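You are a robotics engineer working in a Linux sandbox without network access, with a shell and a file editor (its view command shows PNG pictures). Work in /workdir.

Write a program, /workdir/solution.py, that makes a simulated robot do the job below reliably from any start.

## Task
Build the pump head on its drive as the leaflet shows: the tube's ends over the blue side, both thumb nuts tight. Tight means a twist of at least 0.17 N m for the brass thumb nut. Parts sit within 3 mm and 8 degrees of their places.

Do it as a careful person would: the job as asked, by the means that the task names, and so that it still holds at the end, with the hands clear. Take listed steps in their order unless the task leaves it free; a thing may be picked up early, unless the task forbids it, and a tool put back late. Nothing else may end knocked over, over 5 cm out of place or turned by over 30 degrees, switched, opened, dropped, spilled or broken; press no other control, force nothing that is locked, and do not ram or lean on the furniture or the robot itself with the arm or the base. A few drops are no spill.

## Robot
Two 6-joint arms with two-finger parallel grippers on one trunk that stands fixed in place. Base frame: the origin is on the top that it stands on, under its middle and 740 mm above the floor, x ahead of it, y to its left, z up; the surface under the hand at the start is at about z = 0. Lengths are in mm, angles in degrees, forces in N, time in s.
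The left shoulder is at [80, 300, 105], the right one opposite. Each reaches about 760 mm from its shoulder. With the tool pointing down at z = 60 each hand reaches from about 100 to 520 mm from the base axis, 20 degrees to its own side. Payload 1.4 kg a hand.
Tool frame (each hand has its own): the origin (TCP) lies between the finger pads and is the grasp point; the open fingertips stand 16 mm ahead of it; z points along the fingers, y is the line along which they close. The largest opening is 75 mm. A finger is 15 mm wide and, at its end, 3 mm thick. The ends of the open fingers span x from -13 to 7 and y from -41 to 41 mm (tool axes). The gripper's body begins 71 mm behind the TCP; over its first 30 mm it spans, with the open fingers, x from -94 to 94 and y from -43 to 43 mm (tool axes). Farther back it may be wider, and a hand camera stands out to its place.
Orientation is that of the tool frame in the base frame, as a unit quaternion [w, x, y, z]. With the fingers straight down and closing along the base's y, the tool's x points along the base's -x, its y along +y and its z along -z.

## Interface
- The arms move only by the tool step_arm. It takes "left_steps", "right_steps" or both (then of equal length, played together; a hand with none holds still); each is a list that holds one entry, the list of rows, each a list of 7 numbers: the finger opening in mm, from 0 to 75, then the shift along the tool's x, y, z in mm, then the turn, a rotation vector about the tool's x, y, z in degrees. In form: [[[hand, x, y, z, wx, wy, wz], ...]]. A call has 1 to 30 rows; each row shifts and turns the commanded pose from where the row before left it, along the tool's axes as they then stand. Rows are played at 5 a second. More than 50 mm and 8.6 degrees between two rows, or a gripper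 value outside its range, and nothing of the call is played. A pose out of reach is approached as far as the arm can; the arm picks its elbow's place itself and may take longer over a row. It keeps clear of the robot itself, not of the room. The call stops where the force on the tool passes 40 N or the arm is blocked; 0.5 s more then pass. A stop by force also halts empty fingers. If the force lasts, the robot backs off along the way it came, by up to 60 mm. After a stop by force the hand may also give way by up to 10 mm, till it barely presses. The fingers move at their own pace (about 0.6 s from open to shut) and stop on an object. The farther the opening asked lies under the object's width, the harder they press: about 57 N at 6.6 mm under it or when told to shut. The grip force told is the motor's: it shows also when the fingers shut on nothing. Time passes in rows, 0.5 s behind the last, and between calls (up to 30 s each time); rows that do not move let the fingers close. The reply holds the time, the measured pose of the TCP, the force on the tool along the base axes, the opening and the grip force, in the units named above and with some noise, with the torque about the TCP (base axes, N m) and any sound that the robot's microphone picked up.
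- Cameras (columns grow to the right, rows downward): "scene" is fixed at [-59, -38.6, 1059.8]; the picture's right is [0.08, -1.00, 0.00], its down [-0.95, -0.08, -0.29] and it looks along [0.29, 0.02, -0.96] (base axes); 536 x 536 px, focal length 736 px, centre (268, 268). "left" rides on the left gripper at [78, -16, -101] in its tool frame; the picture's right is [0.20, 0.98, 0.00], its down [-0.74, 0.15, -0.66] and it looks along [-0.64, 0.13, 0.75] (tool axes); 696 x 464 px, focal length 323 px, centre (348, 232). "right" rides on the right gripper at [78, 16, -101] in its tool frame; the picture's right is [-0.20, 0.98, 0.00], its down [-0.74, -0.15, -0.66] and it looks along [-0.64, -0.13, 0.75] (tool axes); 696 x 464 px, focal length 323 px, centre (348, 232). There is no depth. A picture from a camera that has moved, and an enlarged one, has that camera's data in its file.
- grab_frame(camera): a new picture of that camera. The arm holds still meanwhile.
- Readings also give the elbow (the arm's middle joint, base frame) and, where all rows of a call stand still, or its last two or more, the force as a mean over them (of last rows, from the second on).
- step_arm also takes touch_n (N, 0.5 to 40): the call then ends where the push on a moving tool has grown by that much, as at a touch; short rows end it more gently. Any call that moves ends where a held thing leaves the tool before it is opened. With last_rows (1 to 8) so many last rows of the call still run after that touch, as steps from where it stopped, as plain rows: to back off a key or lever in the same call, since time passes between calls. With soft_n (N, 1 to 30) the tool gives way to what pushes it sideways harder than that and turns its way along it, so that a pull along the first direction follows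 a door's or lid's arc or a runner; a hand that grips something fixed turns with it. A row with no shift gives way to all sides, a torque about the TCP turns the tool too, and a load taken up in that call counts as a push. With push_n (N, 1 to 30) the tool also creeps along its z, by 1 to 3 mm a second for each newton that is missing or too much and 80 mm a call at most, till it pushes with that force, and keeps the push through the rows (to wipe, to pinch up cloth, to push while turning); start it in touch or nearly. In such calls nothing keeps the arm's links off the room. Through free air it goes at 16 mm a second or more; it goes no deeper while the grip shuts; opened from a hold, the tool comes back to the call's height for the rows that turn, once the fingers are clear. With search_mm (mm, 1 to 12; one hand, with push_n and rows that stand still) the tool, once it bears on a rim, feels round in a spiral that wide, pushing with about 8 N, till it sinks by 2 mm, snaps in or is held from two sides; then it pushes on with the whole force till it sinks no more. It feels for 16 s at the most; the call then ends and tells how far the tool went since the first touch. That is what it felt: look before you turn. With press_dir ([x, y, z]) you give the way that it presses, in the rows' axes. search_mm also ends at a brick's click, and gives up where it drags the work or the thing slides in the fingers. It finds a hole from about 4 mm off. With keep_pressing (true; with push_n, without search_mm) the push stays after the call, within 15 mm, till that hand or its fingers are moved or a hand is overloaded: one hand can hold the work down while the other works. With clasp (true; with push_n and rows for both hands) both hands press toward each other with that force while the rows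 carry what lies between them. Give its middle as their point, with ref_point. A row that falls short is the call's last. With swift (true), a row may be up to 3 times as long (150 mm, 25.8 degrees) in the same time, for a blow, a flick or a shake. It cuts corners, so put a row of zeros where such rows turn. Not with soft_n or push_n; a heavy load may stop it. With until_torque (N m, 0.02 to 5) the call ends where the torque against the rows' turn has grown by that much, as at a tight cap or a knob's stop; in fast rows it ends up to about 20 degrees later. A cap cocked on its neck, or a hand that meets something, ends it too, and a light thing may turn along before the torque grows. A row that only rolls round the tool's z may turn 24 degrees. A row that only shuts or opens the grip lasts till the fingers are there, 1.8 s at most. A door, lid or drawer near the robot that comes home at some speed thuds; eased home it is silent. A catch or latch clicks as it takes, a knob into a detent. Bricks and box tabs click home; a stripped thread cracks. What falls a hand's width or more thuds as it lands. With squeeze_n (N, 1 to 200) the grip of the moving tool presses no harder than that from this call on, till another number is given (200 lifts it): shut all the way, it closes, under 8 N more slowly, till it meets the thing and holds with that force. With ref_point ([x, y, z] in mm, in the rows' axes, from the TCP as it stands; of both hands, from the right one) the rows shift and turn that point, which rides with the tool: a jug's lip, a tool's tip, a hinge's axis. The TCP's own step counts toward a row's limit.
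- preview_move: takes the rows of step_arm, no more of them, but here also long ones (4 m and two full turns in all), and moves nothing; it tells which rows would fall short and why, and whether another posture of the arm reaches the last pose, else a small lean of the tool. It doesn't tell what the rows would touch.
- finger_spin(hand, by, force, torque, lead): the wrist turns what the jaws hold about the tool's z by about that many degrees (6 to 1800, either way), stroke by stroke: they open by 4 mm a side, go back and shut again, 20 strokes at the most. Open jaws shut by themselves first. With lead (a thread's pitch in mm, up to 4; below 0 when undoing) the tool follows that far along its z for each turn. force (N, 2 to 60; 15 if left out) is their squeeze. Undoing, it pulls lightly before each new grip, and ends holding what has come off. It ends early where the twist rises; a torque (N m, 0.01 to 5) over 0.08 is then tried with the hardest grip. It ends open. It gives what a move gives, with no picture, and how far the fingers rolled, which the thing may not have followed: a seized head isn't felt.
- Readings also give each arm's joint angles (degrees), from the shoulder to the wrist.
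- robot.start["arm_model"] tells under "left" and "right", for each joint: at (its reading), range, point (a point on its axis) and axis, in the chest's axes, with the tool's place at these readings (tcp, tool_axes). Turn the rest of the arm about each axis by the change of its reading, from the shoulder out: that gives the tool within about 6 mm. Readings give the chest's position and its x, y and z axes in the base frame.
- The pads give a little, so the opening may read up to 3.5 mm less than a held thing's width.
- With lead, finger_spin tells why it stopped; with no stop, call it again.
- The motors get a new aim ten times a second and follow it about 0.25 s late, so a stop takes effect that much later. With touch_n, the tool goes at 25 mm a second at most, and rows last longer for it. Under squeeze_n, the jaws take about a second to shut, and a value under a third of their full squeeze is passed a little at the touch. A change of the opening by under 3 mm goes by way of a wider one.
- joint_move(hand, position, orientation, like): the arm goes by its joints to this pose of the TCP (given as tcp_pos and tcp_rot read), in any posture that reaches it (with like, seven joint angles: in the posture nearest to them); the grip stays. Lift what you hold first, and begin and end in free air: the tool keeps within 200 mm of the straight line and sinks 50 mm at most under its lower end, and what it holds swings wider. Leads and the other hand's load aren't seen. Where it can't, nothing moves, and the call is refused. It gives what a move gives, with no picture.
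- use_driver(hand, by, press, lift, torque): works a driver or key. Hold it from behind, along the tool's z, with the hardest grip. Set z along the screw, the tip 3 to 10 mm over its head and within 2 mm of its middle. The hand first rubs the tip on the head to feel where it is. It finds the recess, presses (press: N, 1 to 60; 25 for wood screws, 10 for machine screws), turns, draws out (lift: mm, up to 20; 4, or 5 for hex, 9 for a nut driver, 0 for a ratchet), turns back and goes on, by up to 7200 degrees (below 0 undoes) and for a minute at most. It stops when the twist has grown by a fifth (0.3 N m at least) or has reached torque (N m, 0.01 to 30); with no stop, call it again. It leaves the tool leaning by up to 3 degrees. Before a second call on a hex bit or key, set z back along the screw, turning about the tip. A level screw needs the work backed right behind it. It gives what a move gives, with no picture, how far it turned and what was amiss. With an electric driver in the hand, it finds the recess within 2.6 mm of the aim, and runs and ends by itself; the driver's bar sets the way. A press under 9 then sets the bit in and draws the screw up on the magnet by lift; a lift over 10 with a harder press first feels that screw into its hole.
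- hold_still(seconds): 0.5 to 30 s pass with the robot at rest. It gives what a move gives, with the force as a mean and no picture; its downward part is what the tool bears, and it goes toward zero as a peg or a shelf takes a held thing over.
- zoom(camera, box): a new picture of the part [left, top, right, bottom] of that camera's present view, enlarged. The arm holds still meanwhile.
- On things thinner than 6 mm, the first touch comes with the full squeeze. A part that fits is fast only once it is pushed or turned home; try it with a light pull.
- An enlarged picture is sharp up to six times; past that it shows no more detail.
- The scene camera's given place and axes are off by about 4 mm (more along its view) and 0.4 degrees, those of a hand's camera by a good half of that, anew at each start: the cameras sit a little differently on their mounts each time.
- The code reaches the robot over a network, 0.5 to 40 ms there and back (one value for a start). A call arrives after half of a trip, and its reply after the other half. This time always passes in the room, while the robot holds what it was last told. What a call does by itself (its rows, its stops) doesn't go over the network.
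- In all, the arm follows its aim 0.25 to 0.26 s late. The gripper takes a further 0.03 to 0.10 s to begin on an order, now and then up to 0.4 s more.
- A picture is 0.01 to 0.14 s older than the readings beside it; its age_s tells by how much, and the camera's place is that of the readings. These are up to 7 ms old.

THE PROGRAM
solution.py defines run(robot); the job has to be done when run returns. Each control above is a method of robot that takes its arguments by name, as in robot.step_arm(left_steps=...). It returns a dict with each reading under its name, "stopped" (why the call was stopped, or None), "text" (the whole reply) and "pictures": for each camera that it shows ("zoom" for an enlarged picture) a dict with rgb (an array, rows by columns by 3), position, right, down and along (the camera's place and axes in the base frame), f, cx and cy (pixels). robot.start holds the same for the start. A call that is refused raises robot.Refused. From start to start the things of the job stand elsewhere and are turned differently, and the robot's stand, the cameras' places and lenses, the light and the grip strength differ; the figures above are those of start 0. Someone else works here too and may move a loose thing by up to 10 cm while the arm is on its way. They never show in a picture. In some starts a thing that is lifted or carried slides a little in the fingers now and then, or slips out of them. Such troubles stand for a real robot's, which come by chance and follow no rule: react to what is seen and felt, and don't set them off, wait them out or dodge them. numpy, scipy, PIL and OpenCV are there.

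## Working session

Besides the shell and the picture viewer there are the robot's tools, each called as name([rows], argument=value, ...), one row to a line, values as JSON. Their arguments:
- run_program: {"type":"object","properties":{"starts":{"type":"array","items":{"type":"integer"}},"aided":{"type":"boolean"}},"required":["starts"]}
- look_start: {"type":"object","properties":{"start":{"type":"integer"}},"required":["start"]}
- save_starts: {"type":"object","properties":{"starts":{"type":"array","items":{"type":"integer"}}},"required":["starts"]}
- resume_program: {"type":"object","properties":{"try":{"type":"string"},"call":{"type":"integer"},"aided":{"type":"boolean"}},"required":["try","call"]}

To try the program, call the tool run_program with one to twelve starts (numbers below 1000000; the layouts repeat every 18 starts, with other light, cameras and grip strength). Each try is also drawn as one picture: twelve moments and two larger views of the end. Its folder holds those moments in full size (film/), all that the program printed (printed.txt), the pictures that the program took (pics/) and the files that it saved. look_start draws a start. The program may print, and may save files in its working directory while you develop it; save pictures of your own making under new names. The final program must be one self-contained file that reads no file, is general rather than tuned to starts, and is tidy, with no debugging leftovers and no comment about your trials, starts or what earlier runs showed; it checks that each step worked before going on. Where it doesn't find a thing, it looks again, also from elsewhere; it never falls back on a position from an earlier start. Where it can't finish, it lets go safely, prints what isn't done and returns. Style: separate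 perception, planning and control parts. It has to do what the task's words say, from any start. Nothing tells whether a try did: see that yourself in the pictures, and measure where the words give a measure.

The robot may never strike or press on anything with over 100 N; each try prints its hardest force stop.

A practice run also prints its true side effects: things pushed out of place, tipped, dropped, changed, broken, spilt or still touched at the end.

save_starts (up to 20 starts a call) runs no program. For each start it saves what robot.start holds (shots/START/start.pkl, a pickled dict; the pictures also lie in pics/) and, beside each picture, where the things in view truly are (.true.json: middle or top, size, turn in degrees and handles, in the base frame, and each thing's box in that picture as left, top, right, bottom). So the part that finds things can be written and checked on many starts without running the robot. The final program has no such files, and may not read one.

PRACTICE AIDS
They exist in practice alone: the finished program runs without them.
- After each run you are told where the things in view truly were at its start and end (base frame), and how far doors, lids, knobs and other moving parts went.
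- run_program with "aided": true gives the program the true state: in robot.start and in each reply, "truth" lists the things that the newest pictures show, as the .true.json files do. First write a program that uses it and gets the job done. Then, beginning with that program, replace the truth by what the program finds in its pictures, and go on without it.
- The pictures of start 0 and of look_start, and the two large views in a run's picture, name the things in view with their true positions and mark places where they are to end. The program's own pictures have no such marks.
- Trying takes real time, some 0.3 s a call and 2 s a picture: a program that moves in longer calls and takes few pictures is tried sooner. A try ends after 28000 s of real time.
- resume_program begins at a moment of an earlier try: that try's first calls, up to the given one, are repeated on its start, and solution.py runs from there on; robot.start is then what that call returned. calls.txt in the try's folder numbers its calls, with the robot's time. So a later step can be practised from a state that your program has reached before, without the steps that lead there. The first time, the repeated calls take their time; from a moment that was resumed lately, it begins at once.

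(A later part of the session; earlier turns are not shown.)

```bash
cd /workdir && cat src/m_worker.py
```

```text
# ---------------------------------------------------------------- control: an arm with its camera

class Bench:
    """What is known to be on the table, and what has gone missing."""

    def __init__(self):
        self.things, self.lost, self.not_there = [], [], []
        self.span = (-440, 440)

    def all(self, model):
        return [thing for thing in self.things if thing.model is model]

    def loose(self, model):
        return [thing for thing in self.all(model) if not thing.mounted]

    @property
    def drive(self):
        return self.all(DRIVE)[0]

    @property
    def tall(self):
        """The screens of the things that can hide a whole part."""
        return [thing.screen for thing in self.things if thing.model in (DRIVE, LEAFLET)]

    @property
    def shunned(self):
        """Things that were seen from afar more than once, but were not there on a close look."""
        return [thing for thing in self.not_there
                if sum(other.model is thing.model and other.distance(thing.middle) < 15 for other in self.not_there) > 1]

    def add(self, thing):
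        earlier = [old for old in self.lost if old.model is thing.model]
        if earlier:
            self.lost.remove(earlier[0])
            self.move(earlier[0], thing.frame)
        self.things.append(earlier[0] if earlier else thing)
        ys = thing.corners[:, 1]
        self.span = min(self.span[0], int(ys.min()) - 180), max(self.span[1], int(ys.max()) + 180)

    def move(self, thing, frame):
        """Gives a thing a new pose; the drive stands level on the table and takes along what is mounted."""
        if thing.model is DRIVE:
            frame = pose(frame[:3, 3] * [1, 1, 0], yaw=yaw_of(frame))
            for rider in self.things:
                rider.frame = frame @ inv(thing.frame) @ rider.frame if rider.mounted else rider.frame
        thing.frame = frame

    def lose(self, thing):
        thing.mounted = False
        self.things.remove(thing)
        self.lost.append(thing)
        self.not_there.append(Thing(thing.model, thing.frame))
        return Setback(f"the {thing.model.name} is not where it was")

    def near(self, point, distance, *without):
        return [thing for thing in self.things if thing not in without and thing.distance(point, distance) < distance]

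    def screens(self, thing, *without):
        """The things that may hide a part of this one."""
        return [other.screen for other in self.near(thing.middle, thing.model.radius + 70, thing, *without)
                if other.corners[:, 2].max() > thing.frame[2, 3] + 2 and not other.repeats(thing)]


class Worker:
    """One arm with its camera: looks at things, takes them and puts them in place."""

    PARKED = np.array([-8.0, -28.0, 100.0, 82.0, 90.0, 0.0])
    AROUND_NUT, TIGHT = 45.0, 0.27

    def __init__(self, robot, hand, bench):
        self.arm = Arm(robot, hand)
        self.camera = HandCamera(robot, self.arm)
        self.bench, self.other = bench, None
        self.held, self.hold, self.grip = None, None, None
        self.drive_bias = None

    # -- moving about

    def space(self, *without, other_at=None):
        obstacles = [(thing.model.solid, thing.frame) for thing in self.bench.things if thing not in (self.held, *without)]
        other = arm_solid(self.other.arm.kinematics, self.other.arm.joints if other_at is None else other_at)
        return Space(self.arm.kinematics, obstacles + [(other, np.eye(4)), (fence(*self.bench.span), np.eye(4))])

    def planner(self, part, *without):
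        space = self.space(part, *without, other_at=self.PARKED)
        return Planner(space, self.camera.mount[:3, 3], part, self.grip if part is self.held else grip_for(part))

    @property
    def load(self):
        return None if self.held is None else apply(self.hold, self.held.model.cloud)

    @property
    def load_radius(self):
        return 0.0 if self.held is None else self.held.model.radius

    def travel(self, joints, opening=None):
        width = self.arm.width if opening is None else max(opening, self.arm.width)
        lack, stops = self.space().route(self.arm.joints, joints, width, self.load)
        if lack > 12:
            raise Setback("there is no free way")
        self.arm.opening = self.arm.opening if opening is None else opening
        self.arm.follow(stops[1:])

    def hover(self, tool, heights, wanted, opening=None):
        """Goes to the lowest of the heights over a tool pose at which the hand is clear of everything."""
        space = self.space()
        for height in heights:
            above = eased(self.arm.kinematics, shifted(tool, UP * height), radius=self.load_radius)
            if space.clearance(above, opening or self.arm.width, self.load)[0] >= wanted:
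                break
        self.travel(self.arm.posture(above), opening)

    def park(self):
        if np.abs(self.arm.joints - self.PARKED).max() > 5:
            self.travel(self.PARKED)

    def rise(self, height):
        self.arm.slide(eased(self.arm.kinematics, shifted(self.arm.tool, UP * height), radius=self.load_radius), 8.0)

    # -- looking

    def screens(self, thing, *without):
        if self.held is not None:
            self.held.frame = self.arm.tool @ self.hold
        return [self.arm.screen] + self.bench.screens(thing, *without)

    def see_drive(self, reach):
        """Corrects the arm by where its camera sees the drive, unless the drive has plainly been moved."""
        drive, track = self.bench.drive, [thing for thing in self.bench.all(TRACK) if thing.mounted]
        model, screens, spread = DRIVE_WITH_TRACK if track else DRIVE, self.screens(drive, *track), [10, 10, 10, 5, 5, 5]
        view = self.camera.close_up(apply(drive.frame, block((-75, 75), (-60, 60), (DECK, STUD_TOP))), reach)
        fit = refine(view, model, drive.frame, spread, 3.0, screens) if reach <= 4 else Fit(drive.frame)
        if fit.score < 0.7:
            guesses = variants(drive.frame, view, (-4, 0, 4), (-14, -7, 0, 7, 14))
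            fit = max(fit, match(view, model, guesses, max(reach, 12), spread, screens))
        if fit.score < 0.5:
            if reach < 45:
                return self.see_drive(45)
            raise self.bench.lose(drive)
        if np.linalg.norm((fit.frame - drive.frame)[:2, 3]) > (35 if self.drive_bias is None else 22):
            self.bench.move(drive, fit.frame)
        self.arm.correct(drive.frame @ inv(fit.frame) @ self.arm.tool)
        self.drive_bias = self.arm.kinematics.bias

    def meet_drive(self):
        """Looks at the drive from high above, to learn the arm's bias there."""
        centre = apply(self.bench.drive.frame, UP * STUD_TOP)
        out = centre[:2] - self.arm.kinematics.base
        self.hover(pose(centre + UP * 16, tool_down(math.degrees(math.atan2(out[1], out[0])))), (45,), 0, 75.0)
        self.camera.calibrate()
        self.see_drive(35)
        self.see_drive(4)

    def see_near(self, thing, spread, reach=0.0, view=None):
        """Fits a thing where it should be, and if that fails, anywhere within reach."""
        view, screens = view or self.camera.close_up(thing.corners, 6 + reach / 2), self.screens(thing)
        guesses = variants(thing.frame, view, (-9, -4.5, 0, 4.5) if thing.model is NUT else (0,))
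        fit = max(refine(view, thing.model, guess, spread, 2.5, screens) for guess in guesses)
        if reach and fit.score < 0.72:
            guesses = [frame for guess in guesses for frame in variants(guess, view, depths=(-5, 0, 5))]
            fit = max(fit, match(view, thing.model, guesses, reach, spread, screens))
        return fit

    def see_loose(self, part):
        """Finds a loose part from above it, and the things around it in the same picture."""
        model, view, spread = part.model, self.camera.whole(), [10, 10, 10, 8, 8, 10]
        turns = {ROTOR: range(0, 120, 12), DISC: range(0, 120, 15), NUT: (0, 9), ROLLER: (0,)}.get(model, (-6, 0, 6))
        rough = match(view, model, variants(part.frame, view, turns, (-12, -4, 4, 12)), 32, spread, self.screens(part))
        known, part.frame = part.frame, rough.frame
        fit = self.see_near(part, spread, 4)
        part.frame = known
        if fit.score < 0.6:
            raise self.bench.lose(part)
        shift = UP * np.clip(part.middle[2] - apply(fit.frame, UP * model.height / 2)[2], -10, 10)
        self.arm.correct(shifted(self.arm.tool, shift))
        part.frame, view.frame = shifted(fit.frame, shift), self.camera.frame
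        for thing in self.bench.near(part.middle, 100, part):
            if thing.repeats(part):
                self.bench.lose(thing)
            elif not thing.mounted and thing.model is not DRIVE:
                fit = match(view, thing.model, variants(thing.frame, view, (-3, 0, 3)), 20, [6, 6, 3, 2, 2, 3], self.screens(thing))
                if fit.score > 0.65 and fit.share > 0.3:
                    thing.frame = fit.frame

    def see_held(self, view=None):
        """Measures how the part lies in the hand."""
        part = self.held
        part.frame = self.arm.tool @ self.hold
        view = view or self.camera.close_up(part.corners, 10)
        fit = self.see_near(part, [4, 4, 4, 4, 4, 5], 8, view) if self.holding else Fit(part.frame)
        if part.model is ROLLER and fit.score:
            fit = max(refine(view, ROLLER, centred(guess, self.arm.tool), [4, 0.03, 4, 0.1, 4, 5], 1.0, self.screens(part))
                      for guess in variants(fit.frame, view, depths=np.arange(-6, 7, 1.5)))
        if fit.score < 0.5:
            raise Setback(f"the {part.model.name} is not in the hand as it should be")
        part.frame, self.hold = fit.frame, inv(self.arm.tool) @ fit.frame

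    def see_work(self, seat, reach=4):
        """Measures the drive, the part in the hand and what will carry it; gives the part's pose in its seat."""
        self.see_drive(reach)
        carrier, view = seat.carrier, None
        if carrier.model is ROTOR:
            view = self.camera.close_up(np.vstack([self.held.corners, carrier.corners]), 4)
        self.see_held(view)
        if carrier.model is ROTOR:
            fit = self.see_near(carrier, [0.5, 0.5, 0.1, 0.1, 0.1, 3], view=view)
            carrier.frame = fit.frame if fit.score > 0.5 else carrier.frame
        return inv(seat.frame()) @ self.held.frame

    def see_mounted(self, part):
        self.see_drive(4)
        fit = self.see_near(part, [2, 2, 3, 3, 3, 5], 8)
        if fit.score < 0.5:
            raise self.bench.lose(part)
        part.frame = fit.frame

    # -- taking and leaving

    @property
    def holding(self):
        return self.held is not None and self.arm.width > self.grip.width - 6

    def pick(self, part, seat):
        arm, near = self.arm, None
        self.grip = grip_for(part)
        for _ in range(3):
            grasp = self.planner(part).choose(seat, near)[1]
            if grasp is None:
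                raise Setback(f"the {part.model.name} cannot be grasped")
            top = part.corners[:, 2].max() - apply(part.frame @ grasp, [0, 0, 16])[2]
            if near is not None and np.linalg.norm(rotvec(inv(near) @ part.frame @ grasp)) < 25:
                break
            near = part.frame @ grasp
            self.hover(near, top + np.array([26, 40, 60, 80, 110]), 20, self.grip.opening)
            self.see_loose(part)
        ahead = UP * min(top + 4, 14)
        arm.slide(eased(arm.kinematics, shifted(part.frame @ grasp, UP * (top + 8)), 0.0), 8.0)
        arm.settle(shifted(part.frame @ grasp, ahead), 1.5, 0)
        fit = self.see_near(part, [4, 4, 4, 3, 3, 4], 6)
        if fit.score < 0.55:
            raise self.bench.lose(part)
        part.frame = fit.frame
        arm.settle(shifted(part.frame @ grasp, ahead), 0.7, 3)
        arm.slide(part.frame @ grasp)
        arm.grip(0.0, squeeze_n=200)
        self.held, self.hold = part, inv(grasp)
        self.rise(30)
        self.see_held()

    def release(self):
        arm, part = self.arm, self.held
        part.frame = arm.tool @ self.hold
        arm.relax()
        arm.grip(self.grip.let_go)
        self.held = None
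        self.rise(max(part.corners[:, 2].max() - apply(arm.tool, [0, 0, 16])[2], 0) + 25)

    def put_down(self, spot):
        arm, part, grasp = self.arm, self.held, inv(self.hold)
        turn, cost = self.planner(part).turn_for(spot, grasp)
        if cost == np.inf:
            raise Setback(f"the {part.model.name} cannot be put down as it is held")
        tool = spot.tools(grasp[None])[0, turn]
        self.hover(tool, (30, 45, 65), 20)
        arm.slide(eased(arm.kinematics, shifted(tool, UP * 12), 0.0, self.load_radius), 8.0)
        arm.slide(shifted(tool, UP * -5), 3.0)
        self.release()
        part.frame = pose(spot.frame()[:3, 3], yaw=spot.turns[turn])

    def get_clear(self):
        """Stops pressing and rises; a part that has left the hand counts as lost."""
        arm = self.arm
        arm.relax()
        if not self.holding:
            if self.held is not None:
                self.held.frame = arm.tool @ self.hold
                self.bench.lose(self.held)
            self.held = None
            arm.grip(min(arm.width + 10, 75.0) if arm.opening == 0 else arm.opening)
        if np.abs(arm.joints - self.PARKED).max() > 5:
            self.rise(np.clip(STUD_TOP + 40 - arm.tool[2, 3], 0, 60))

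    # -- building

    def enter(self, seat):
        """Brings the held part over its seat and a little way onto it; gives the part's pose once home."""
        arm, part = self.arm, self.held
        arm.kinematics.bias = self.drive_bias
        turn, cost = self.planner(part).turn_for(seat, inv(self.hold))
        if cost == np.inf:
            raise Setback(f"the {part.model.name} cannot be brought to its seat as it is held")

        def tool_at(height):
            return shifted(seat.frame(seat.turns[turn]), UP * height) @ inv(self.hold)

        def line_up(tolerance, tries):
            arm.settle(tool_at(seat.entry + 4), tolerance, tries, self.hold[:3, 3], part.model.radius * (part.model.period > 20))

        self.hover(tool_at(STUD_TOP - seat.frame()[2, 3]), (20, 35), 15)
        self.see_work(seat, 15)
        arm.slide(eased(arm.kinematics, tool_at(seat.entry + 10), 0.0, part.model.radius), 8.0)
        for _ in range(5):
            line_up(0.8, 2)
            self.see_work(seat)
            line_up(0.35, 6)
            arm.dip(apply(inv(seat.frame()) @ arm.tool, self.hold[:3, 3])[2] - seat.entry + 7)
            if seat.entered(self.see_work(seat)):
                return seat.frame(seat.turns[turn])
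            self.rise(6)
        raise Setback(f"the {part.model.name} does not go onto its seat")

    def insert(self, seat):
        part, home = self.held, self.enter(seat)
        if part.frame[2, 3] - home[2, 3] > self.grip.drop + 1:
            self.arm.slide(shifted(home, UP * (self.grip.drop - 1.5)) @ inv(self.hold), 3.0)
        self.release()
        part.frame, part.mounted = home, True
        self.see_mounted(part)
        if not seat.holds(part.frame):
            part.mounted = False
            raise Setback(f"the {part.model.name} does not sit right")

    def twist(self, tools, squeeze, torque):
        """Turns a nut through the tool poses, lets go and turns back; tells whether the torque ended the stroke."""
        arm = self.arm
        rows = [arm.posture(tool) + arm.lag for tool in tools]
        arm.grip(0.0, squeeze_n=squeeze)
        stopped = arm.play(rows[1:] + rows[-1:], until_torque=torque)
        reached = np.argmin([np.abs(row - arm.joints).max() for row in rows])
        arm.play([arm.joints] * 2, [0.0, self.AROUND_NUT])
        self.held = None
        arm.follow(rows[reached::-1])
        return stopped

    def start_nut(self, thread):
        """Sets the held nut on its stud and gives it a first turn."""
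        nut = self.held
        self.enter(thread)
        nut.mounted = True
        self.twist(self.planner(nut).stroke(thread, self.arm.kinematics.forward(self.arm.aim - self.arm.lag)), 35, 0.15)
        self.rise(25)

    def tighten(self, nut, thread):
        """Runs a nut down stroke by stroke, then turns it with the hardest grip till the twist stops it twice."""
        arm, planner = self.arm, self.planner(nut)
        grasp = planner.twisting_grasp(thread)[1]

        def start():
            return shifted(thread.frame(), UP * np.clip(nut.frame[2, 3] - thread.frame()[2, 3], -1, 6)) @ grasp

        arm.kinematics.bias = self.drive_bias
        self.hover(start(), (30, 45), 12, self.AROUND_NUT)
        self.see_drive(10)
        arm.slide(start(), 5.0)
        stops, turned_by = 0, 0.0
        for count in itertools.count():
            if count % 3 == 0 or stops:
                self.see_mounted(nut)
                if not thread.centres(nut.frame):
                    nut.mounted = False
                    raise Setback("a nut is not on its stud")
            arm.settle(start(), 1.3, 1)
            tools = planner.stroke(thread, start(), 2.5 if stops else thread.STEP)
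            stopped = self.twist(tools, *((200, self.TIGHT) if stops else (35, 0.15)))
            stops = stops + 1 if stopped else 0
            turned_by += thread.STEP * len(tools)
            if stops == 3 or turned_by > 4500:
                break
        self.see_mounted(nut)
        self.rise(30)
        if stops < 3 or not thread.holds(nut.frame):
            raise Setback("a nut does not come tight")
```

```bash
cd /workdir && cat exp/trace.py exp/full.py exp/common.py tmp/fits.py tmp/sum.sh mk.sh; cat tmp/ed.py; ls runs | tail -20
```

```text
# tracing wrappers, development only
LOG=[];CALLS=[0];DEPTH=[0];T0=time.process_time();LINES=[];SIM=[0.0];CAP=[1400]
def say(*a): LINES.append(f"{CALLS[0]:4d} {SIM[0]:5.0f}s"+"  "*DEPTH[0]+" "+" ".join(map(str,a)))
def shout(*a): say(*a);print(CALLS[0],*a)
class Spy:
    def __init__(s,r): s.r=r;s.start=r.start;s.Refused=r.Refused
    def __getattr__(s,n):
        def f(**k):
            try: r=getattr(s.r,n)(**k)
            except s.Refused as e: CALLS[0]+=1;shout('REFUSED',n,e);raise
            CALLS[0]+=1;SIM[0]=r.get('time',SIM[0])
            if SIM[0]>CAP[0]: raise TimeoutError('cap')
            if r.get('stopped'): say('!! stopped',n,r['stopped'])
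            if any(w in r.get('text','') for w in ('sound','heard','short')): say('>>',n,[l for l in r['text'].split('\n') if not l.startswith(('left_','right_','chest'))])
            for p in r.get('pictures',{}).values(): p['call']=CALLS[0]
            return r
        return f
_vi=View.__init__
def _init(s,picture,*a,**k): _vi(s,picture,*a,**k);s.call=picture.get('call',0);s.balance=a[0] if a else 1
View.__init__=_init
def _logfit(v,model,frame,screens,fit,kind):
    say(f"  {kind} {model.name} s{fit.score:.2f} v{fit.share:.1f} pic{v.call} moved",offset_between(frame,fit.frame,UP*model.height/2).round(1))
    LOG.append(dict(call=v.call,model=model.name,track=model is DRIVE_WITH_TRACK,cam=v.frame.copy(),balance=v.balance,guess=frame,frame=fit.frame,score=fit.score,screens=[(s.pieces,f,g) for s,f,g in screens]))
_refine,_match,_examine,_scan=refine,match,examine,scan;INNER=[0]
def refine(view,model,frame,spread,reach,screens=(),*a,**k):
    fit=_refine(view,model,frame,spread,reach,screens,*a,**k)
    if not INNER[0]: _logfit(view,model,frame,screens,fit,'refine')
    return fit
def match(view,model,guess,reach,spread,screens=(),*a,**k):
    INNER[0]+=1
    try: fit=_match(view,model,guess,reach,spread,screens,*a,**k)
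    finally: INNER[0]-=1
    if not INNER[0]: _logfit(view,model,guess[len(guess)//2],screens,fit,'match')
    return fit
def examine(view,model,*a,**k):
    INNER[0]+=1
    try: fit=_examine(view,model,*a,**k)
    finally: INNER[0]-=1
    if fit.score>0.55: say(f"  examine {model.name} s{fit.score:.2f} v{fit.share:.1f}",desc(fit.frame))
    return fit
def scan(view,*a,**k):
    t=time.process_time();r=_scan(view,*a,**k)
    say('scan from',view.eye.round(),f'cpu {time.process_time()-t:.0f}',show(r))
    cv2.imwrite(f'scan{CALLS[0]}.jpg',np.clip(view.rgb[...,::-1],0,255).astype(np.uint8),[1,93])
    pickle.dump(dict(f=view.f,centre=view.centre,frame=view.frame,doubt=view.doubt,known=[(t.model.name,t.frame,t.mounted) for t in a[0]],screens=[(s.pieces,f,g) for s,f,g in a[1]]),open(f'scan{CALLS[0]}.pkl','wb'))
    return r
def show(x):
    if isinstance(x,Thing): return x.model.name+desc(x.frame)
    if isinstance(x,np.ndarray) and x.shape==(4,4): return desc(x)
    if isinstance(x,(tuple,list)): return '('+' '.join(map(show,x))+')'
    if isinstance(x,dict): return '('+' '.join(map(show,x))+')'
    if isinstance(x,Spot): return 'spot'+desc(x.frame())
    if isinstance(x,Seat): return f'seat{np.round(x.offset)}'
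    if isinstance(x,Model): return x.name
    if isinstance(x,Worker): return x.arm.hand
    if isinstance(x,float): return f'{x:.2f}'
    if isinstance(x,np.ndarray) and x.size>12: return f'array{x.shape}'
    return str(x) if isinstance(x,(int,str,np.ndarray,type(None),bool)) else type(x).__name__
def trace(cls,name,after=None,before=True):
    if not hasattr(cls,name): return
    f=getattr(cls,name)
    def g(s,*a,**k):
        who=s.arm.hand[0] if hasattr(s,'arm') else s.hand[0] if hasattr(s,'hand') else ''
        if before: say(who,name,show(a));DEPTH[0]+=1
        try: r=f(s,*a,**k)
        except Setback as e:
            if not getattr(e,'told',0): shout('SETBACK in',name,e);e.told=1
            raise
        finally: DEPTH[0]-=before
        if after: say(who,name,'->',after(s,r,*a))
        return r
    setattr(cls,name,g)
def _f(s): return f"F {s.reply[s.hand+'_wrist_force']} T {s.reply[s.hand+'_ft_torque']}"
for n in ('pick','release','meet_drive','put_down','tighten','start_nut','get_clear','press','enter','insert'): trace(Worker,n)
for n in ('search','recover','mount','fasten','survey','withdraw'): trace(Job,n)
trace(Job,'plan',lambda s,r,*a:show(r)+f' cpu {time.process_time()-T0:.0f}')
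trace(Worker,'see_work',lambda s,r,*a:show(r)+f" lag {s.arm.aim-s.arm.joints} {_f(s.arm)}",False)
trace(Worker,'see_held',lambda s,r,*a:f"hold {s.hold[:3,3]} axis {s.hold[:3,2]*57.3} width {s.arm.width}",False)
trace(Worker,'see_mounted',lambda s,r,*a:a[0].model.name+desc(inv(s.bench.drive.frame)@a[0].frame),False)
trace(Worker,'see_loose',lambda s,r,*a:show(a[0]),False)
trace(Worker,'see_drive',lambda s,r,*a:f"bias {s.arm.kinematics.bias}",False)
trace(Worker,'travel',lambda s,r,*a:f"q {s.arm.joints.round()} at {s.arm.tool[:3,3].round()}",False)
trace(Worker,'twist',lambda s,r,*a:f"{len(a[0])} rows {a[1:]} -> {r}",False)
trace(Arm,'settle',lambda s,r,*a:f"miss {s.tool[:3,3]-a[0][:3,3]} rot {rotvec(s.tool@inv(a[0]))}",False)
trace(Arm,'jump',lambda s,r,*a:f"{s.joints-a[0]}",False)
_play=Arm.play
def _playing(s,rows,*a,**k):
    q=s.joints;r=_play(s,rows,*a,**k)
    if 'until_torque' in k: say(f"  turned {rotvec(s.tool@inv(s.kinematics.forward(q)))} width {s.width} {_f(s)}")
    return r
Arm.play=_playing
trace(Planner,'choose',lambda s,r,*a:f"{s.kinematics.side} {r[0]:.1f} "+('' if r[1] is None else f"lean {np.degrees(np.arcsin(r[1][2,0]))*-1:.0f}"),False)
def dump():
    pickle.dump(LOG,open('fits.pkl','wb'));shout('cpu',round(time.process_time()-T0),'sim',SIM[0]);open('trace.txt','w').write('\n'.join(LINES)+'\n')
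def run(robot):
    import traceback
    try: Job(Spy(robot)).run()
    except Exception: shout(traceback.format_exc()[-900:])
    dump()
import pickle,time
np.set_printoptions(precision=2,suppress=True,linewidth=200)
def quat(R):
    q=Rotation.from_matrix(R).as_quat();return [float(q[3]),*map(float,q[:3])]
def tcp(r,h):
    q=r[h+'_tcp_rot'];return pose(r[h+'_tcp_pos'],Rotation.from_quat([*q[1:],q[0]]).as_matrix())
def desc(T): return f"[{T[0,3]:.1f} {T[1,3]:.1f} {T[2,3]:.1f}] y{yaw_of(T):.1f} t{tilt_of(T):.1f}"
MODELS={'spare pump drive':DRIVE,'pump rotor':ROTOR,'pump roller':ROLLER,'roller keeper disc':DISC,'tube track':TRACK,'pump head cover':COVER,'brass thumb nut':NUT,'pump leaflet':LEAFLET,'rotor parts board':BOARDS[0],'pump housing board':BOARDS[1]}
def true_things(truth):
    out=[]
    for t in truth:
        m=MODELS.get(t['name'])
        if m is None: continue
        T=pose(np.array(t['centre'])-[0,0,t['size'][2]/2],yaw=t['yaw'])
        if m is TRACK: T=T@pose([0,7,0])
        if m is LEAFLET: T[2,3]=0
        out.append(Thing(m,T))
    return out
# usage: fits.py run:call,call,... [run:call...] [scale]
exec(open('/workdir/tmp/dev.py').read())
ALL={m.name:m for m in (*BOARDS,*PARTS,DRIVE,LEAFLET,FINGERTIPS)}
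def path(run): return run if '/' in run else 'runs/'+run.replace('_','_start') if 'start' not in run else 'runs/'+run
def view_of(run,call,cam=None,balance=1):
    run=path(run)
    cs=[int(l.split()[0]) for l in open(run+'/calls.txt') if l.split()[-1] in ('zoom','grab_frame')]
    fs=sorted((f for f in glob.glob(f'{run}/pics/*.png') if '/000_' not in f),key=lambda f:int(f.split('/')[-1].split('_')[0]))
    if len(fs)<len(cs):
        import os
        if os.path.exists(run+'/offset'): cs=[c-int(open(run+'/offset').read()) for c in cs[-len(fs):]]
    f=fs[cs.index(call)][:-4]
    return View(load(f),balance,cam)
def entries(run): return pickle.load(open(path(run)+'/fits.pkl','rb'))
def scr(e): return [(Solid(p),f,g) for p,f,g in e['screens']]
def model_of(e): return DRIVE_WITH_TRACK if e.get('track') else ALL[e['model']]
def entry(run,call,model=None):
    e=[e for e in entries(run) if e['call']==call and model in (None,e['model'])][-1]
    return e,view_of(run,call,e['cam'],e['balance'])
def scan_view(run,call):
    d=pickle.load(open(f'{path(run)}/scan{call}.pkl','rb'))
    v=View(dict(rgb=cv2.imread(f'{path(run)}/scan{call}.jpg')[...,::-1],f=d['f'],cx=d['centre'][0],cy=d['centre'][1]),frame=d['frame'],doubt=d['doubt'])
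    known=[Thing(ALL[n],f) for n,f,m in d['known']]
    for t,(n,f,m) in zip(known,d['known']): t.mounted=m
    return v,known,scr(d)
if __name__=='__main__' and len(sys.argv)>1 and ':' in sys.argv[1]:
    ims=[];scale=None
    for a in sys.argv[1:]:
        if ':' not in a: scale=float(a);continue
        run,calls=a.split(':');L=entries(run)
        for c in map(int,calls.split(',')):
            es={}
            for e in L:
                if e['call']==c:
                    k=e['model']+str(np.round(e['guess'][:2,3]/30))
                    if k not in es or e['score']>=es[k]['score']: es[k]=e
            if not es: v=view_of(run,c);im=draw(v,[])
            else:
                e=list(es.values())[0];v=view_of(run,c,e['cam'],e['balance'])
                im=None
                for e in es.values():
                    v.frame=e['cam'];im=draw(v,[(model_of(e),e['frame'],scr(e))],1,im)
            cv2.putText(im,f'{run} {c}',(5,20),0,.7,(255,255,0),2);ims.append(im)
    sheet(ims,2 if len(ims)<7 else 3,'tmp/a.png',scale)
#!/bin/bash
# usage: sum.sh run  -> condensed trace
grep -v -E "choose|settle|refine|match|see_drive|examine|see_held|travel|turned|twist|  plan \(|insert|enter \(|release|jump" runs/$1/trace.txt | cut -c1-${2:-170}
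#!/bin/bash
# usage: mk.sh [experiment files]  -> solution.py
cd /workdir
if [ $# -eq 0 ]; then cat src/*.py > solution.py; else cat src/*.py exp/common.py "$@" > solution.py; fi
python3 -c "import ast;ast.parse(open('solution.py').read())"
def sub(p,*pairs):
    p='/workdir/'+p;s=open(p).read()
    for a,b in zip(pairs[::2],pairs[1::2]):
        assert s.count(a)==1,(s.count(a),a)
        s=s.replace(a,b)
    open(p,'w').write(s)
def between(p,a,b,new):
    p='/workdir/'+p;s=open(p).read();i=s.index(a);j=s.index(b,i) if b else len(s)
    open(p,'w').write(s[:i]+new+s[j:])
019_start30
019_start31
019_start32
019_start33
019_start34
019_start35
020_start0
020_start6
021_start37
021_start38
021_start39
021_start40
021_start41
021_start43
021_start45
021_start46
021_start47
021_start48
021_start49
021_start50
```

```bash
cd /workdir && cat tmp/dev.py; grep -n "mount (seat\[0. 0. 58\|mount (seat\[ 0.  0. 58\|mount (" runs/021_start38/trace.txt; awk '/track/{if(!s)s=NR} END{print s}' runs/021_start38/trace.txt; grep -n "pick (track" runs/021_start38/trace.txt runs/021_start46/trace.txt runs/021_start40/trace.txt
```

```text
import glob,json,time,sys
for f in sorted(glob.glob('/workdir/src/*.py')): exec(compile(open(f).read(),f,'exec'))
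exec(open('/workdir/exp/common.py').read())
from PIL import Image
def load(path):
    p={k:np.array(v) if isinstance(v,list) else v for k,v in json.load(open(path+'.json')).items()}
    p['rgb']=np.array(Image.open(path+'.png').convert('RGB'));return p
def draw(view,items,k=1.0,im=None):
    if im is None: im=cv2.resize(np.clip(view.rgb,0,255).astype(np.uint8),None,fx=k,fy=k,interpolation=cv2.INTER_CUBIC)
    for model,frame,*scr in items:
        s=Samples(view,model,frame,scr[0] if scr else ())
        if not len(s.points): continue
        off,clear=find_edges(view,s,3.0)
        nz=max(0.12*view.scale(frame[:3,3]),0.8)*1.5
        for p,o,c in zip(s.pixels,off,clear):
            col=(0,255,0) if c>0.5 and abs(o)<nz else (255,0,255)
            cv2.circle(im,(int((p[0]*k-.5)*16),int((p[1]*k-.5)*16)),14,col,-1,cv2.LINE_AA,4)
    return im
def sheet(ims,cols,path,size=None):
    h=max(i.shape[0] for i in ims);w=max(i.shape[1] for i in ims)
    o=np.zeros((h*((len(ims)+cols-1)//cols),w*cols,3),np.uint8)
    for n,i in enumerate(ims): o[n//cols*h:n//cols*h+i.shape[0],n%cols*w:n%cols*w+i.shape[1]]=i
    if size: o=cv2.resize(o,None,fx=size,fy=size,interpolation=cv2.INTER_AREA)
    Image.fromarray(o).save(path)
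def desc(T): return f"{np.round(T[:3,3],2)} yaw {yaw_of(T):.1f} tilt {tilt_of(T):.2f}"
29:  27    38s  mount (seat[ 0.  0. 58.])
49:  38    57s  mount (seat[ 0.  0. 58.])
94:  74   100s  mount (seat[ 0. 18.  8.])
182: 107   136s  mount (seat[-16.  -9.   8.])
269: 143   177s  mount (seat[16. -9.  8.])
353: 177   221s  mount (seat[ 0  0 24])
399: 211   258s  mount (seat[ 0.  0. 58.])
442: 247   304s  mount (seat[ 0.  0. 92.])
4
runs/021_start38/trace.txt:404: 211   258s   l pick (track[3.2 -115.9 0.9] y-71.0 t0.4 seat[ 0.  0. 58.])
runs/021_start46/trace.txt:421: 239   294s   l pick (track[109.5 -90.7 3.2] y82.6 t1.0 spot[275.0 75.0 0.0] y0.0 t0.0)
runs/021_start46/trace.txt:443: 258   328s   l pick (track[275.0 75.0 0.0] y165.0 t0.0 seat[ 0.  0. 58.])
runs/021_start46/trace.txt:542: 357   448s   l pick (track[125.0 105.0 0.0] y-105.0 t0.0 seat[ 0.  0. 58.])
runs/021_start40/trace.txt:388: 195   251s   r pick (track[80.6 -528.2 2.6] y17.3 t0.9 seat[ 0.  0. 58.])
```

```bash
cd /workdir && sed -n 399,445p runs/021_start38/trace.txt | cut -c1-220; echo; sed -n 385,430p runs/021_start40/trace.txt | cut -c1-220
```

```text
 211   258s  mount (seat[ 0.  0. 58.])
 211   258s    plan (seat[ 0.  0. 58.])
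 211   258s      choose -> 1.0 4.2 lean -10
 211   258s      choose -> -1.0 8.4 lean 30
 211   258s    plan -> (left track[3.2 -115.9 0.9] y-71.0 t0.4 seat[ 0.  0. 58.]) cpu 45
 211   258s   l pick (track[3.2 -115.9 0.9] y-71.0 t0.4 seat[ 0.  0. 58.])
 211   258s      choose -> 1.0 4.2 lean -10
 212   262s     l travel -> q [86. 28. 68. 85. 78. 66.] at [ 19. -78. 139.]
 213   262s       match track s0.92 v1.0 pic213 moved [  6.  -14.4   9.8  -0.9  -1.    0.2]
 214   262s       refine track s0.77 v1.0 pic214 moved [ 0.2 -0.  -0.3 -0.1 -0.3  0. ]
 214   262s     l see_loose -> track[-7.9 -127.7 0.9] y-70.8 t1.9
 214   262s      choose -> 1.0 4.2 lean -10
 216   266s     l settle -> miss [-1.21  1.49 -0.22] rot [ 0.29 -0.06 -0.32]
 217   266s       refine track s0.82 v0.9 pic217 moved [-2.9 -1.5 -0.7  0.2  0.4 -0.3]
 220   271s     l settle -> miss [-0.17  1.65 -0.63] rot [ 0.17 -0.14  0.09]
 224   275s       refine track s0.80 v0.8 pic224 moved [-0.   0.7 -3.2 -0.4  0.6  0.2]
 224   275s     l see_held -> hold [ -6.   -38.01  44.38] axis [  9.26  -0.14 -56.55] width 12.8
 224   275s   l insert (seat[ 0.  0. 58.])
 224   275s     l enter (seat[ 0.  0. 58.])
 225   281s       l travel -> q [  42.    8.   88.   80.   95. -112.] at [360. 114. 172.]
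 226   281s         match drive s0.94 v0.5 pic226 moved [-4.3 -0.6  3.8  0.   0.6  0.4]
 226   281s       l see_drive -> bias [ 0.45  1.99 -2.15  1.29  2.84 -1.14]
 227   281s         refine track s0.80 v0.8 pic227 moved [0.1 0.  0.1 0.1 0.2 0.2]
 227   281s       l see_held -> hold [ -6.04 -38.02  44.27] axis [  9.24  -0.39 -56.55] width 12.8
 227   281s       l see_work -> [8.1 3.1 65.1] y-0.1 t0.8 lag [-0.33  0.96 -0.19 -0.49  0.5  -0.44] F [-0.6, 1.3, -0.5] T [-0.1, 0.02, 0.01]
 230   286s       l settle -> miss [-0.02  1.17 -2.05] rot [0.05 0.33 0.38]
 231   286s         refine drive s0.98 v0.3 pic231 moved [-0.   1.7 -0.6  0.4  0.1 -0.4]
 231   286s       l see_drive -> bias [ 0.48  2.32 -2.56  1.67  3.26 -0.77]
 232   286s         refine track s0.79 v0.8 pic232 moved [-0.1 -0.   0.1 -0.1  0.3  0.1]
 232   286s       l see_held -> hold [ -5.87 -37.95  44.21] axis [  9.    -0.54 -56.59] width 12.8
 232   286s       l see_work -> [0.8 -2.1 48.8] y0.8 t0.5 lag [ 0.08  0.54  0.51 -0.81  0.52  0.11] F [0.3, -0.2, 0.3] T [-0.02, 0.03, -0.01]
 238   295s       l settle -> miss [-0.69 -0.75 -1.85] rot [ 0.49 -0.25 -0.26]
 240   297s         refine drive s0.99 v0.3 pic240 moved [ 0.3  0.8  0.6 -0.4 -0.3  0.1]
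 240   297s       l see_drive -> bias [ 0.14  1.77 -1.86  1.05  2.99 -1.16]
 241   297s         refine track s0.78 v0.8 pic241 moved [ 0.1  0.  -0.1 -0.1 -0.2 -0.1]
 241   297s       l see_held -> hold [ -5.97 -38.05  44.3 ] axis [  9.12  -0.32 -56.57] width 12.8
 241   297s       l see_work -> [-0.1 -0.0 37.3] y-0.4 t1.8 lag [-0.21  0.36 -0.   -0.63  0.38  0.01] F [-1.6, 1.9, -2.4] T [-0.02, -0.05, 0.02]
 242   300s     l release ()
 246   304s       refine drive s0.64 v0.8 pic246 moved [-0.4  0.3  0.  -0.3  0.5 -0. ]
 246   304s       match drive s0.69 v0.8 pic246 moved [ 0.2  1.3  7.2  2.3 -0.8  0.1]
 246   304s     l see_drive -> bias [ 1.67  1.65  0.74 -1.25  5.46  0.14]
 247   304s       refine track s0.76 v0.8 pic247 moved [-0.2 -0.3  0.5  0.1  0.3 -0.3]
 247   304s     l see_mounted -> track[-0.3 -0.3 58.5] y-0.3 t0.3
 247   304s  mount (seat[ 0.  0. 92.])
 247   304s    plan (seat[ 0.  0. 92.])
 247   304s      choose -> 1.0 0.7 lean 0
 247   304s      choose -> -1.0 3.2 lean 30

 195   251s      choose -> 1.0 inf 
 195   251s      choose -> -1.0 2.7 lean 0
 195   251s    plan -> (right track[80.6 -528.2 2.6] y17.3 t0.9 seat[ 0.  0. 58.]) cpu 48
 195   251s   r pick (track[80.6 -528.2 2.6] y17.3 t0.9 seat[ 0.  0. 58.])
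 195   251s      choose -> -1.0 2.7 lean 0
 196   258s     r travel -> q [-99.  -4. 116.  67.  88.  15.] at [  45. -514.   83.]
 197   258s       match track s0.93 v0.8 pic197 moved [10.9 -2.3 -2.6  1.1  1.6  0.2]
 198   258s       refine track s0.78 v0.9 pic198 moved [-0.  -0.   0.   0.2  0.  -0.3]
 198   258s     r see_loose -> track[91.0 -528.7 2.6] y17.2 t1.6
 198   258s      choose -> -1.0 2.5 lean 0
 200   261s     r settle -> miss [ 0.56  1.75 -1.16] rot [ 0.58 -0.35  0.23]
 201   261s       refine track s0.79 v0.9 pic201 moved [ 0.1 -0.1 -0.2  0.1  0.2  0.5]
 204   266s     r settle -> miss [-0.32 -0.07 -0.98] rot [-0.49 -0.19 -0.69]
 208   270s       refine track s0.79 v0.7 pic208 moved [-0.7 -0.5 -1.1  0.1 -0.4 -1.6]
 208   270s     r see_held -> hold [-0.79 38.38 42.1 ] axis [ -0.3   -0.26 -57.3 ] width 12.6
 208   270s   r insert (seat[ 0.  0. 58.])
 208   270s     r enter (seat[ 0.  0. 58.])
 209   277s       r travel -> q [ 48.  -7.  98.  84.  90. -27.] at [ 219. -146.  172.]
 210   277s         match drive s0.87 v0.5 pic210 moved [-2.3 -0.4 -0.4  0.   0.1  0.1]
 210   277s       r see_drive -> bias [ 1.89 -0.11  1.31 -1.86  0.72  0.1 ]
 211   277s         refine track s0.80 v0.7 pic211 moved [ 0.   0.   0.1  0.3 -0.3  0.1]
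 211   277s       r see_held -> hold [-0.62 38.39 42.02] axis [ -0.69  -0.28 -57.3 ] width 12.6
 211   277s       r see_work -> [-0.6 -0.4 76.7] y-0.3 t4.5 lag [ 0.08  0.63 -0.11  0.47 -0.02 -0.24] F [1.5, 1.1, 0.6] T [-0.03, -0.01, -0.01]
 215   283s       r settle -> miss [ 0.13 -0.59 -2.07] rot [-0.05 -0.39 -0.04]
 216   283s         refine drive s0.88 v0.3 pic216 moved [ 1.1 -0.2  0.3 -0.  -0.2  0.2]
 216   283s       r see_drive -> bias [ 1.83 -0.15  1.37 -2.06  0.84  0.21]
 217   283s         refine track s0.80 v0.7 pic217 moved [-0.  -0.1 -0.1 -0.1  0.  -0. ]
 217   283s       r see_held -> hold [-0.7  38.44 42.1 ] axis [ -0.6   -0.34 -57.3 ] width 12.6
 217   283s       r see_work -> [-0.7 1.0 47.3] y-0.2 t0.6 lag [ 0.15  0.17 -0.03 -0.01  0.03  0.17] F [0.1, -0.5, -0.1] T [-0.01, 0.04, -0.03]
 223   292s       r settle -> miss [-0.52 -0.01 -0.65] rot [ 0.56 -0.94 -0.06]
 225   294s         refine drive s0.82 v0.3 pic225 moved [ 0.5 -0.3  0.1  0.1  0.2 -0. ]
 225   294s       r see_drive -> bias [ 1.6   0.05  1.23 -2.01  0.7  -0.07]
 226   294s         refine track s0.82 v0.7 pic226 moved [-0.   0.1  0.1 -0.   0.   0. ]
 226   294s       r see_held -> hold [-0.67 38.4  42.04] axis [ -0.58  -0.35 -57.3 ] width 12.6
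 226   294s       r see_work -> [-0.1 -0.2 38.8] y0.0 t2.2 lag [-0.02  0.34 -0.1  -0.27 -0.08 -0.21] F [0.0, -1.0, 0.8] T [-0.01, -0.01, 0.0]
 227   297s     r release ()
 231   301s       refine drive s0.82 v0.8 pic231 moved [ 0.7  0.7  0.1  0.2 -0.1 -0.1]
 231   301s     r see_drive -> bias [ 1.55  0.05  1.21 -2.16  0.54 -0.25]
 232   301s       refine track s0.73 v0.8 pic232 moved [ 0.2  0.1  0.5  0.  -0.4  0.1]
 232   301s     r see_mounted -> track[0.3 0.1 58.5] y0.1 t0.4
 232   301s  mount (seat[ 0.  0. 92.])
 232   301s    plan (seat[ 0.  0. 92.])
 232   301s      choose -> 1.0 inf 
 232   301s      choose -> -1.0 0.2 lean 0
 232   301s    plan -> (right cover[382.8 -468.9 5.5] y169.8 t2.2 seat[ 0.  0. 92.]) cpu 49
 232   301s   r pick (cover[382.8 -468.9 5.5] y169.8 t2.2 seat[ 0.  0. 92.])
```

```bash
cd /workdir && sed -n 443,590p runs/021_start46/trace.txt | grep -v "choose\|refine drive\|travel" | cut -c1-200
```

```text
 258   328s   l pick (track[275.0 75.0 0.0] y165.0 t0.0 seat[ 0.  0. 58.])
 260   332s       match track s0.87 v1.0 pic260 moved [-5.7  3.1  4.6  0.8  0.7 -0.6]
 261   332s       refine track s0.78 v1.0 pic261 moved [ 0.2  0.2 -0.1  0.  -0.2  0. ]
 261   332s     l see_loose -> track[277.5 69.3 0.0] y164.4 t0.9
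 263   336s     l settle -> miss [-3.46  1.37 -0.97] rot [ 0.24  0.03 -0.07]
 264   336s       refine track s0.74 v0.9 pic264 moved [ 0.7  1.6 -0.2 -0.1  0.1 -0.1]
 266   339s     l settle -> miss [-0.23  0.35 -0.08] rot [-0.58 -0.77  0.32]
 270   343s       refine track s0.74 v0.8 pic270 moved [-0.5 -0.2  0.2 -0.   0.1 -0.6]
 270   343s     l see_held -> hold [  8.41 -38.2   41.28] axis [-14.92  -0.07 -55.32] width 12.5
 270   343s   l insert (seat[ 0.  0. 58.])
 270   343s     l enter (seat[ 0.  0. 58.])
 272   348s         match drive s0.87 v0.5 pic272 moved [-6.6  3.9 -0.2  0.4  0.8  0.6]
 272   348s       l see_drive -> bias [-1.93  0.78 -0.32  1.75 -2.33  4.81]
 273   348s         refine track s0.77 v0.8 pic273 moved [ 0.3  0.3 -0.3  0.1 -0.2  0.2]
 273   348s       l see_held -> hold [  7.96 -38.24  41.72] axis [-14.7    0.   -55.38] width 12.5
 273   348s       l see_work -> [9.1 -4.7 72.5] y-0.9 t2.0 lag [-0.49  0.36  0.46 -0.31  0.02 -0.04] F [2.6, -1.7, 1.8] T [0.02, 0.06, -0.02]
 277   354s       l settle -> miss [-0.05 -0.63 -4.85] rot [-0.15 -0.16  0.18]
 278   354s       l see_drive -> bias [-2.04  1.66 -2.13  3.01 -2.01  4.82]
 279   354s         refine track s0.70 v0.8 pic279 moved [ 0.5  0.1  0.1 -0.1 -0.8  0. ]
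 279   354s         match track s0.70 v0.8 pic279 moved [ 0.5  0.2  0.1 -0.1 -0.8 -0. ]
 279   354s       l see_held -> hold [  7.4  -38.74  41.75] axis [-14.3    0.72 -55.48] width 12.5
 279   354s       l see_work -> [-0.2 1.5 46.3] y0.4 t0.6 lag [ 0.07  1.64 -2.11  0.23  0.36  0.07] F [-0.4, 1.0, 0.0] T [-0.04, 0.04, -0.02]
 281   358s       l settle -> miss [-0.02 -0.01 -0.74] rot [ 0.18 -0.01  0.07]
 283   359s       l see_drive -> bias [-2.1   1.3  -1.46  2.49 -2.05  4.72]
 284   359s         refine track s0.72 v0.8 pic284 moved [-0.4 -0.3  0.4 -0.1  0.2  0.1]
 284   359s       l see_held -> hold [  7.81 -38.56  41.28] axis [-14.49   0.61 -55.43] width 12.5
 284   359s       l see_work -> [-1.0 0.3 46.4] y0.2 t0.5 lag [ 0.16  1.81 -2.52  0.87  0.06 -0.09] F [-1.3, 0.6, -1.1] T [-0.01, 0.01, -0.03]
 288   365s       l settle -> miss [-0.78  0.46 -3.47] rot [ 0.17 -0.09  0.13]
 289   365s       l see_drive -> bias [-2.11  1.14 -1.09  2.24 -1.94  4.83]
 290   365s         refine track s0.70 v0.8 pic290 moved [ 0.3  0.2 -0.2  0.1 -0.1  0. ]
 290   365s         match track s0.72 v0.8 pic290 moved [ 0.  0.  0. -0.  0.  0.]
 290   365s       l see_held -> hold [  7.79 -38.56  41.25] axis [-14.5    0.61 -55.43] width 12.5
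 290   365s       l see_work -> [-0.9 -0.4 46.0] y0.3 t0.3 lag [ 0.18  0.75 -1.63  0.54  0.12  0.17] F [-0.1, 0.1, -1.3] T [0.04, -0.01, -0.03]
 297   377s       l settle -> miss [-0.51  0.7   3.07] rot [ 0.01 -0.42  0.2 ]
 299   379s       l see_drive -> bias [-2.12  1.55 -1.93  2.79 -1.93  4.85]
 300   379s         refine track s0.74 v0.8 pic300 moved [ 0. -0. -0.  0. -0. -0.]
 300   379s       l see_held -> hold [  7.78 -38.58  41.25] axis [-14.49   0.62 -55.43] width 12.5
 300   379s       l see_work -> [-0.1 0.2 45.1] y0.1 t1.0 lag [ 0.38  1.1  -1.18 -0.17 -0.03  0.07] F [-2.9, 2.5, -1.9] T [-0.02, -0.01, -0.03]
 304   385s       l settle -> miss [-2.09  1.41 -1.92] rot [ 0.34 -0.16  0.49]
 305   385s       l see_drive -> bias [-2.16  1.18 -1.07  2.29 -2.08  4.77]
 306   385s         refine track s0.70 v0.8 pic306 moved [ 0.4  0.3 -0.3  0.1 -0.2  0. ]
 306   385s         match track s0.76 v0.8 pic306 moved [-0.  0.  0. -0.  0.  0.]
 306   385s       l see_held -> hold [  7.77 -38.57  41.22] axis [-14.49   0.62 -55.43] width 12.5
 306   385s       l see_work -> [-1.6 -2.3 47.0] y0.4 t0.3 lag [ 0.25  0.57 -1.93  0.59 -0.16 -0.17] F [2.3, -0.5, 0.2] T [0.02, 0.02, -0.01]
 313   396s       l settle -> miss [ 1.09 -0.33 -0.48] rot [-0.01 -0.16  0.15]
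 315   398s       l see_drive -> bias [-2.05  1.67 -2.12  2.93 -1.96  4.82]
 316   398s         refine track s0.71 v0.8 pic316 moved [ 0.  -0.   0.2 -0.1 -0.3 -0.1]
 316   398s         match track s0.72 v0.8 pic316 moved [ 0.1  0.   0.1 -0.1 -0.3 -0. ]
 316   398s       l see_held -> hold [  7.64 -38.7   41.12] axis [-14.34   0.89 -55.47] width 12.5
 316   398s       l see_work -> [0.8 1.4 46.9] y0.1 t0.4 lag [ 0.25  1.85 -2.22  1.06 -0.08  0.07] F [-0.1, 1.2, -0.8] T [-0.05, 0.0, -0.01]
 320   404s       l settle -> miss [-1.17  1.22  1.04] rot [-0.09 -0.74  0.19]
 321   404s       l see_drive -> bias [-2.17  1.39 -1.5   2.54 -2.14  4.81]
 322   404s         refine track s0.74 v0.8 pic322 moved [ 0.  0.  0.  0. -0.  0.]
 322   404s       l see_held -> hold [  7.58 -38.74  41.11] axis [-14.3    0.9  -55.48] width 12.5
 322   404s       l see_work -> [-1.4 -0.5 50.4] y0.3 t0.8 lag [ 0.23  1.1  -2.06  0.47  0.06  0.17] F [-2.5, 2.0, -2.5] T [0.09, -0.04, 0.01]
 328   414s       l settle -> miss [0.05 0.06 1.34] rot [ 0.03 -0.26  0.17]
 330   416s       l see_drive -> bias [-2.08  1.38 -1.63  2.58 -1.86  4.89]
 331   416s         refine track s0.72 v0.8 pic331 moved [-0.1 -0.   0.  -0.   0.1  0. ]
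 331   416s         match track s0.73 v0.8 pic331 moved [-0.1 -0.   0.  -0.   0.1  0. ]
 331   416s       l see_held -> hold [  7.65 -38.69  41.07] axis [-14.35   0.87 -55.47] width 12.5
 331   416s       l see_work -> [-0.1 0.0 43.7] y0.1 t1.0 lag [ 0.28  1.34 -2.22  0.7  -0.02  0.13] F [-3.1, 1.8, -2.6] T [0.0, -0.04, -0.03]
 335   422s       l settle -> miss [-1.09  0.96 -3.76] rot [ 0.17 -0.02  0.37]
 336   422s       l see_drive -> bias [-2.11  1.23 -1.16  2.29 -1.95  4.75]
 337   422s         refine track s0.71 v0.8 pic337 moved [ 0.  -0.   0.1 -0.  -0.1 -0. ]
 337   422s         match track s0.72 v0.8 pic337 moved [ 0.  -0.   0.1 -0.  -0.2 -0. ]
 337   422s       l see_held -> hold [  7.6  -38.76  40.98] axis [-14.28   1.01 -55.48] width 12.5
 337   422s       l see_work -> [-1.0 -1.0 45.3] y0.2 t0.1 lag [ 0.14  0.58 -1.91  0.83  0.1  -0.02] F [-0.1, -0.4, -1.8] T [0.05, -0.02, -0.02]
 342   431s       l settle -> miss [ 0.12 -0.27 -1.01] rot [ 0.07 -0.09  0.01]
 344   432s       l see_drive -> bias [-2.    1.57 -1.98  2.84 -1.89  4.84]
 345   432s         refine track s0.71 v0.8 pic345 moved [-0. -0.  0.  0.  0. -0.]
 345   432s         match track s0.73 v0.8 pic345 moved [-0. -0.  0.  0.  0. -0.]
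 345   432s       l see_held -> hold [  7.6  -38.75  40.95] axis [-14.27   0.99 -55.48] width 12.5
 345   432s       l see_work -> [0.0 -0.2 45.9] y0.0 t0.8 lag [ 0.37  1.18 -1.84  0.47  0.07  0.  ] F [-2.7, 1.3, -1.6] T [0.04, 0.02, 0.0]
 346   434s       SETBACK in enter the track does not go onto its seat
 346   434s  recover ()
 346   434s   l get_clear ()
 348   436s   r get_clear ()
 351   437s   l put_down (spot[125.0 105.0 0.0] y0.0 t0.0)
 354   444s     l release ()
 357   448s  mount (seat[ 0.  0. 58.])
 357   448s    plan (seat[ 0.  0. 58.])
 357   448s    plan -> (left track[125.0 105.0 0.0] y-105.0 t0.0 seat[ 0.  0. 58.]) cpu 70
 357   448s   l pick (track[125.0 105.0 0.0] y-105.0 t0.0 seat[ 0.  0. 58.])
 359   449s       match track s0.87 v0.9 pic359 moved [-2.4 -4.1 12.2  0.1 -0.4  0.2]
 360   449s       refine track s0.78 v0.9 pic360 moved [-0.   0.   0.1 -0.1  0.  -0. ]
 360   449s     l see_loose -> track[122.5 106.2 0.0] y-104.8 t0.4
 362   452s     l settle -> miss [-1.74  1.44 -4.08] rot [0.53 0.05 0.07]
 363   452s       refine track s0.77 v0.9 pic363 moved [ 0.1 -1.1 -0.2  0.2  0.1 -0.3]
 366   457s     l settle -> miss [-1.14 -0.31  1.21] rot [-1.12 -0.79  0.08]
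 370   461s       refine track s0.75 v0.8 pic370 moved [ 0.3  0.7  0.2  0.3 -0.6 -0.8]
 370   461s     l see_held -> hold [  7.02 -38.38  41.69] axis [-14.23   0.24 -55.5 ] width 12.5
 370   461s   l insert (seat[ 0.  0. 58.])
 370   461s     l enter (seat[ 0.  0. 58.])
 372   464s         match drive s0.87 v0.5 pic372 moved [-1.5  0.7  0.4  0.3  0.1  0.4]
 372   464s       l see_drive -> bias [-1.89  2.2  -3.    3.44 -2.12  4.64]
 373   464s         refine track s0.75 v0.8 pic373 moved [-0.1 -0.1  0.1 -0.1  0.1 -0.1]
 373   464s       l see_held -> hold [  7.17 -38.34  41.55] axis [-14.34   0.22 -55.48] width 12.5
 373   464s       l see_work -> [5.1 -1.7 66.0] y0.2 t1.1 lag [-0.83  1.41 -2.84  1.83 -0.99 -1.26] F [-3.0, 2.9, -2.9] T [0.04, -0.05, 0.03]
 377   470s       l settle -> miss [-3.82  1.48 -2.16] rot [-0.06  0.11  0.38]
 378   470s       l see_drive -> bias [-1.96  1.2  -1.31  2.44 -1.98  4.85]
 379   470s         refine track s0.69 v0.8 pic379 moved [ 0.4  0.1 -0.2  0.  -0.5 -0.2]
 379   470s         match track s0.75 v0.8 pic379 moved [-0.1 -0.2  0.2 -0.1 -0.2 -0.2]
 379   470s       l see_held -> hold [  7.26 -38.48  41.31] axis [-14.26   0.47 -55.5 ] width 12.5
 379   470s       l see_work -> [-2.4 -4.3 48.2] y0.5 t0.4 lag [ 0.    2.48 -2.87 -0.02  0.36 -0.09] F [-1.9, 0.4, 2.6] T [0.1, 0.15, 0.01]
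 386   482s       l settle -> miss [0.79 0.22 2.71] rot [ 0.2  -0.71  0.08]
 388   484s       l see_drive -> bias [-2.09  1.47 -1.71  2.6  -2.03  4.84]
 389   484s         refine track s0.74 v0.8 pic389 moved [-0.  -0.1  0.1 -0.2 -0.1 -0.2]
 389   484s       l see_held -> hold [  7.37 -38.57  41.19] axis [-14.32   0.66 -55.48] width 12.5
 389   484s       l see_work -> [-0.8 0.7 46.3] y-0.1 t0.8 lag [ 0.19  1.34 -2.24  0.57  0.19 -0.07] F [-1.0, 1.0, -0.5] T [-0.01, -0.01, -0.03]
 393   490s       l settle -> miss [-0.31  0.43 -5.18] rot [ 0.19 -0.16  0.15]
 394   490s       l see_drive -> bias [-2.05  1.29 -1.33  2.42 -1.96  4.84]
 395   490s         refine track s0.68 v0.8 pic395 moved [ 0.5  0.2 -0.3  0.  -0.3 -0.1]
 395   490s         match track s0.75 v0.8 pic395 moved [ 0.1 -0.   0.1 -0.  -0.1 -0. ]
 395   490s       l see_held -> hold [  7.33 -38.68  41.13] axis [-14.25   0.77 -55.49] width 12.5
 395   490s       l see_work -> [-0.6 -0.5 44.3] y0.1 t0.2 lag [ 0.19  1.28 -2.28  0.88  0.07  0.16] F [1.4, -1.0, -0.5] T [0.04, 0.0, 0.02]
 402   502s       l settle -> miss [-0.11  1.27 -1.47] rot [0.33 0.4  0.12]
 404   503s       l see_drive -> bias [-2.1   1.45 -1.77  2.71 -1.97  4.74]
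 405   503s         refine track s0.71 v0.8 pic405 moved [ 0.   0.1 -0.  -0.   0.   0. ]
 405   503s         match track s0.74 v0.8 pic405 moved [-0.1 -0.   0.  -0.   0.   0. ]
 405   503s       l see_held -> hold [  7.37 -38.62  41.08] axis [-14.29   0.75 -55.48] width 12.5
 405   503s       l see_work -> [-0.0 0.4 46.2] y0.1 t0.6 lag [ 0.08  1.74 -2.19  0.85  0.03  0.02] F [-2.4, 1.0, 0.3] T [-0.1, 0.02, -0.04]
 409   510s       l settle -> miss [-2.44  0.97 -2.06] rot [ 0.3  -0.18  0.05]
```

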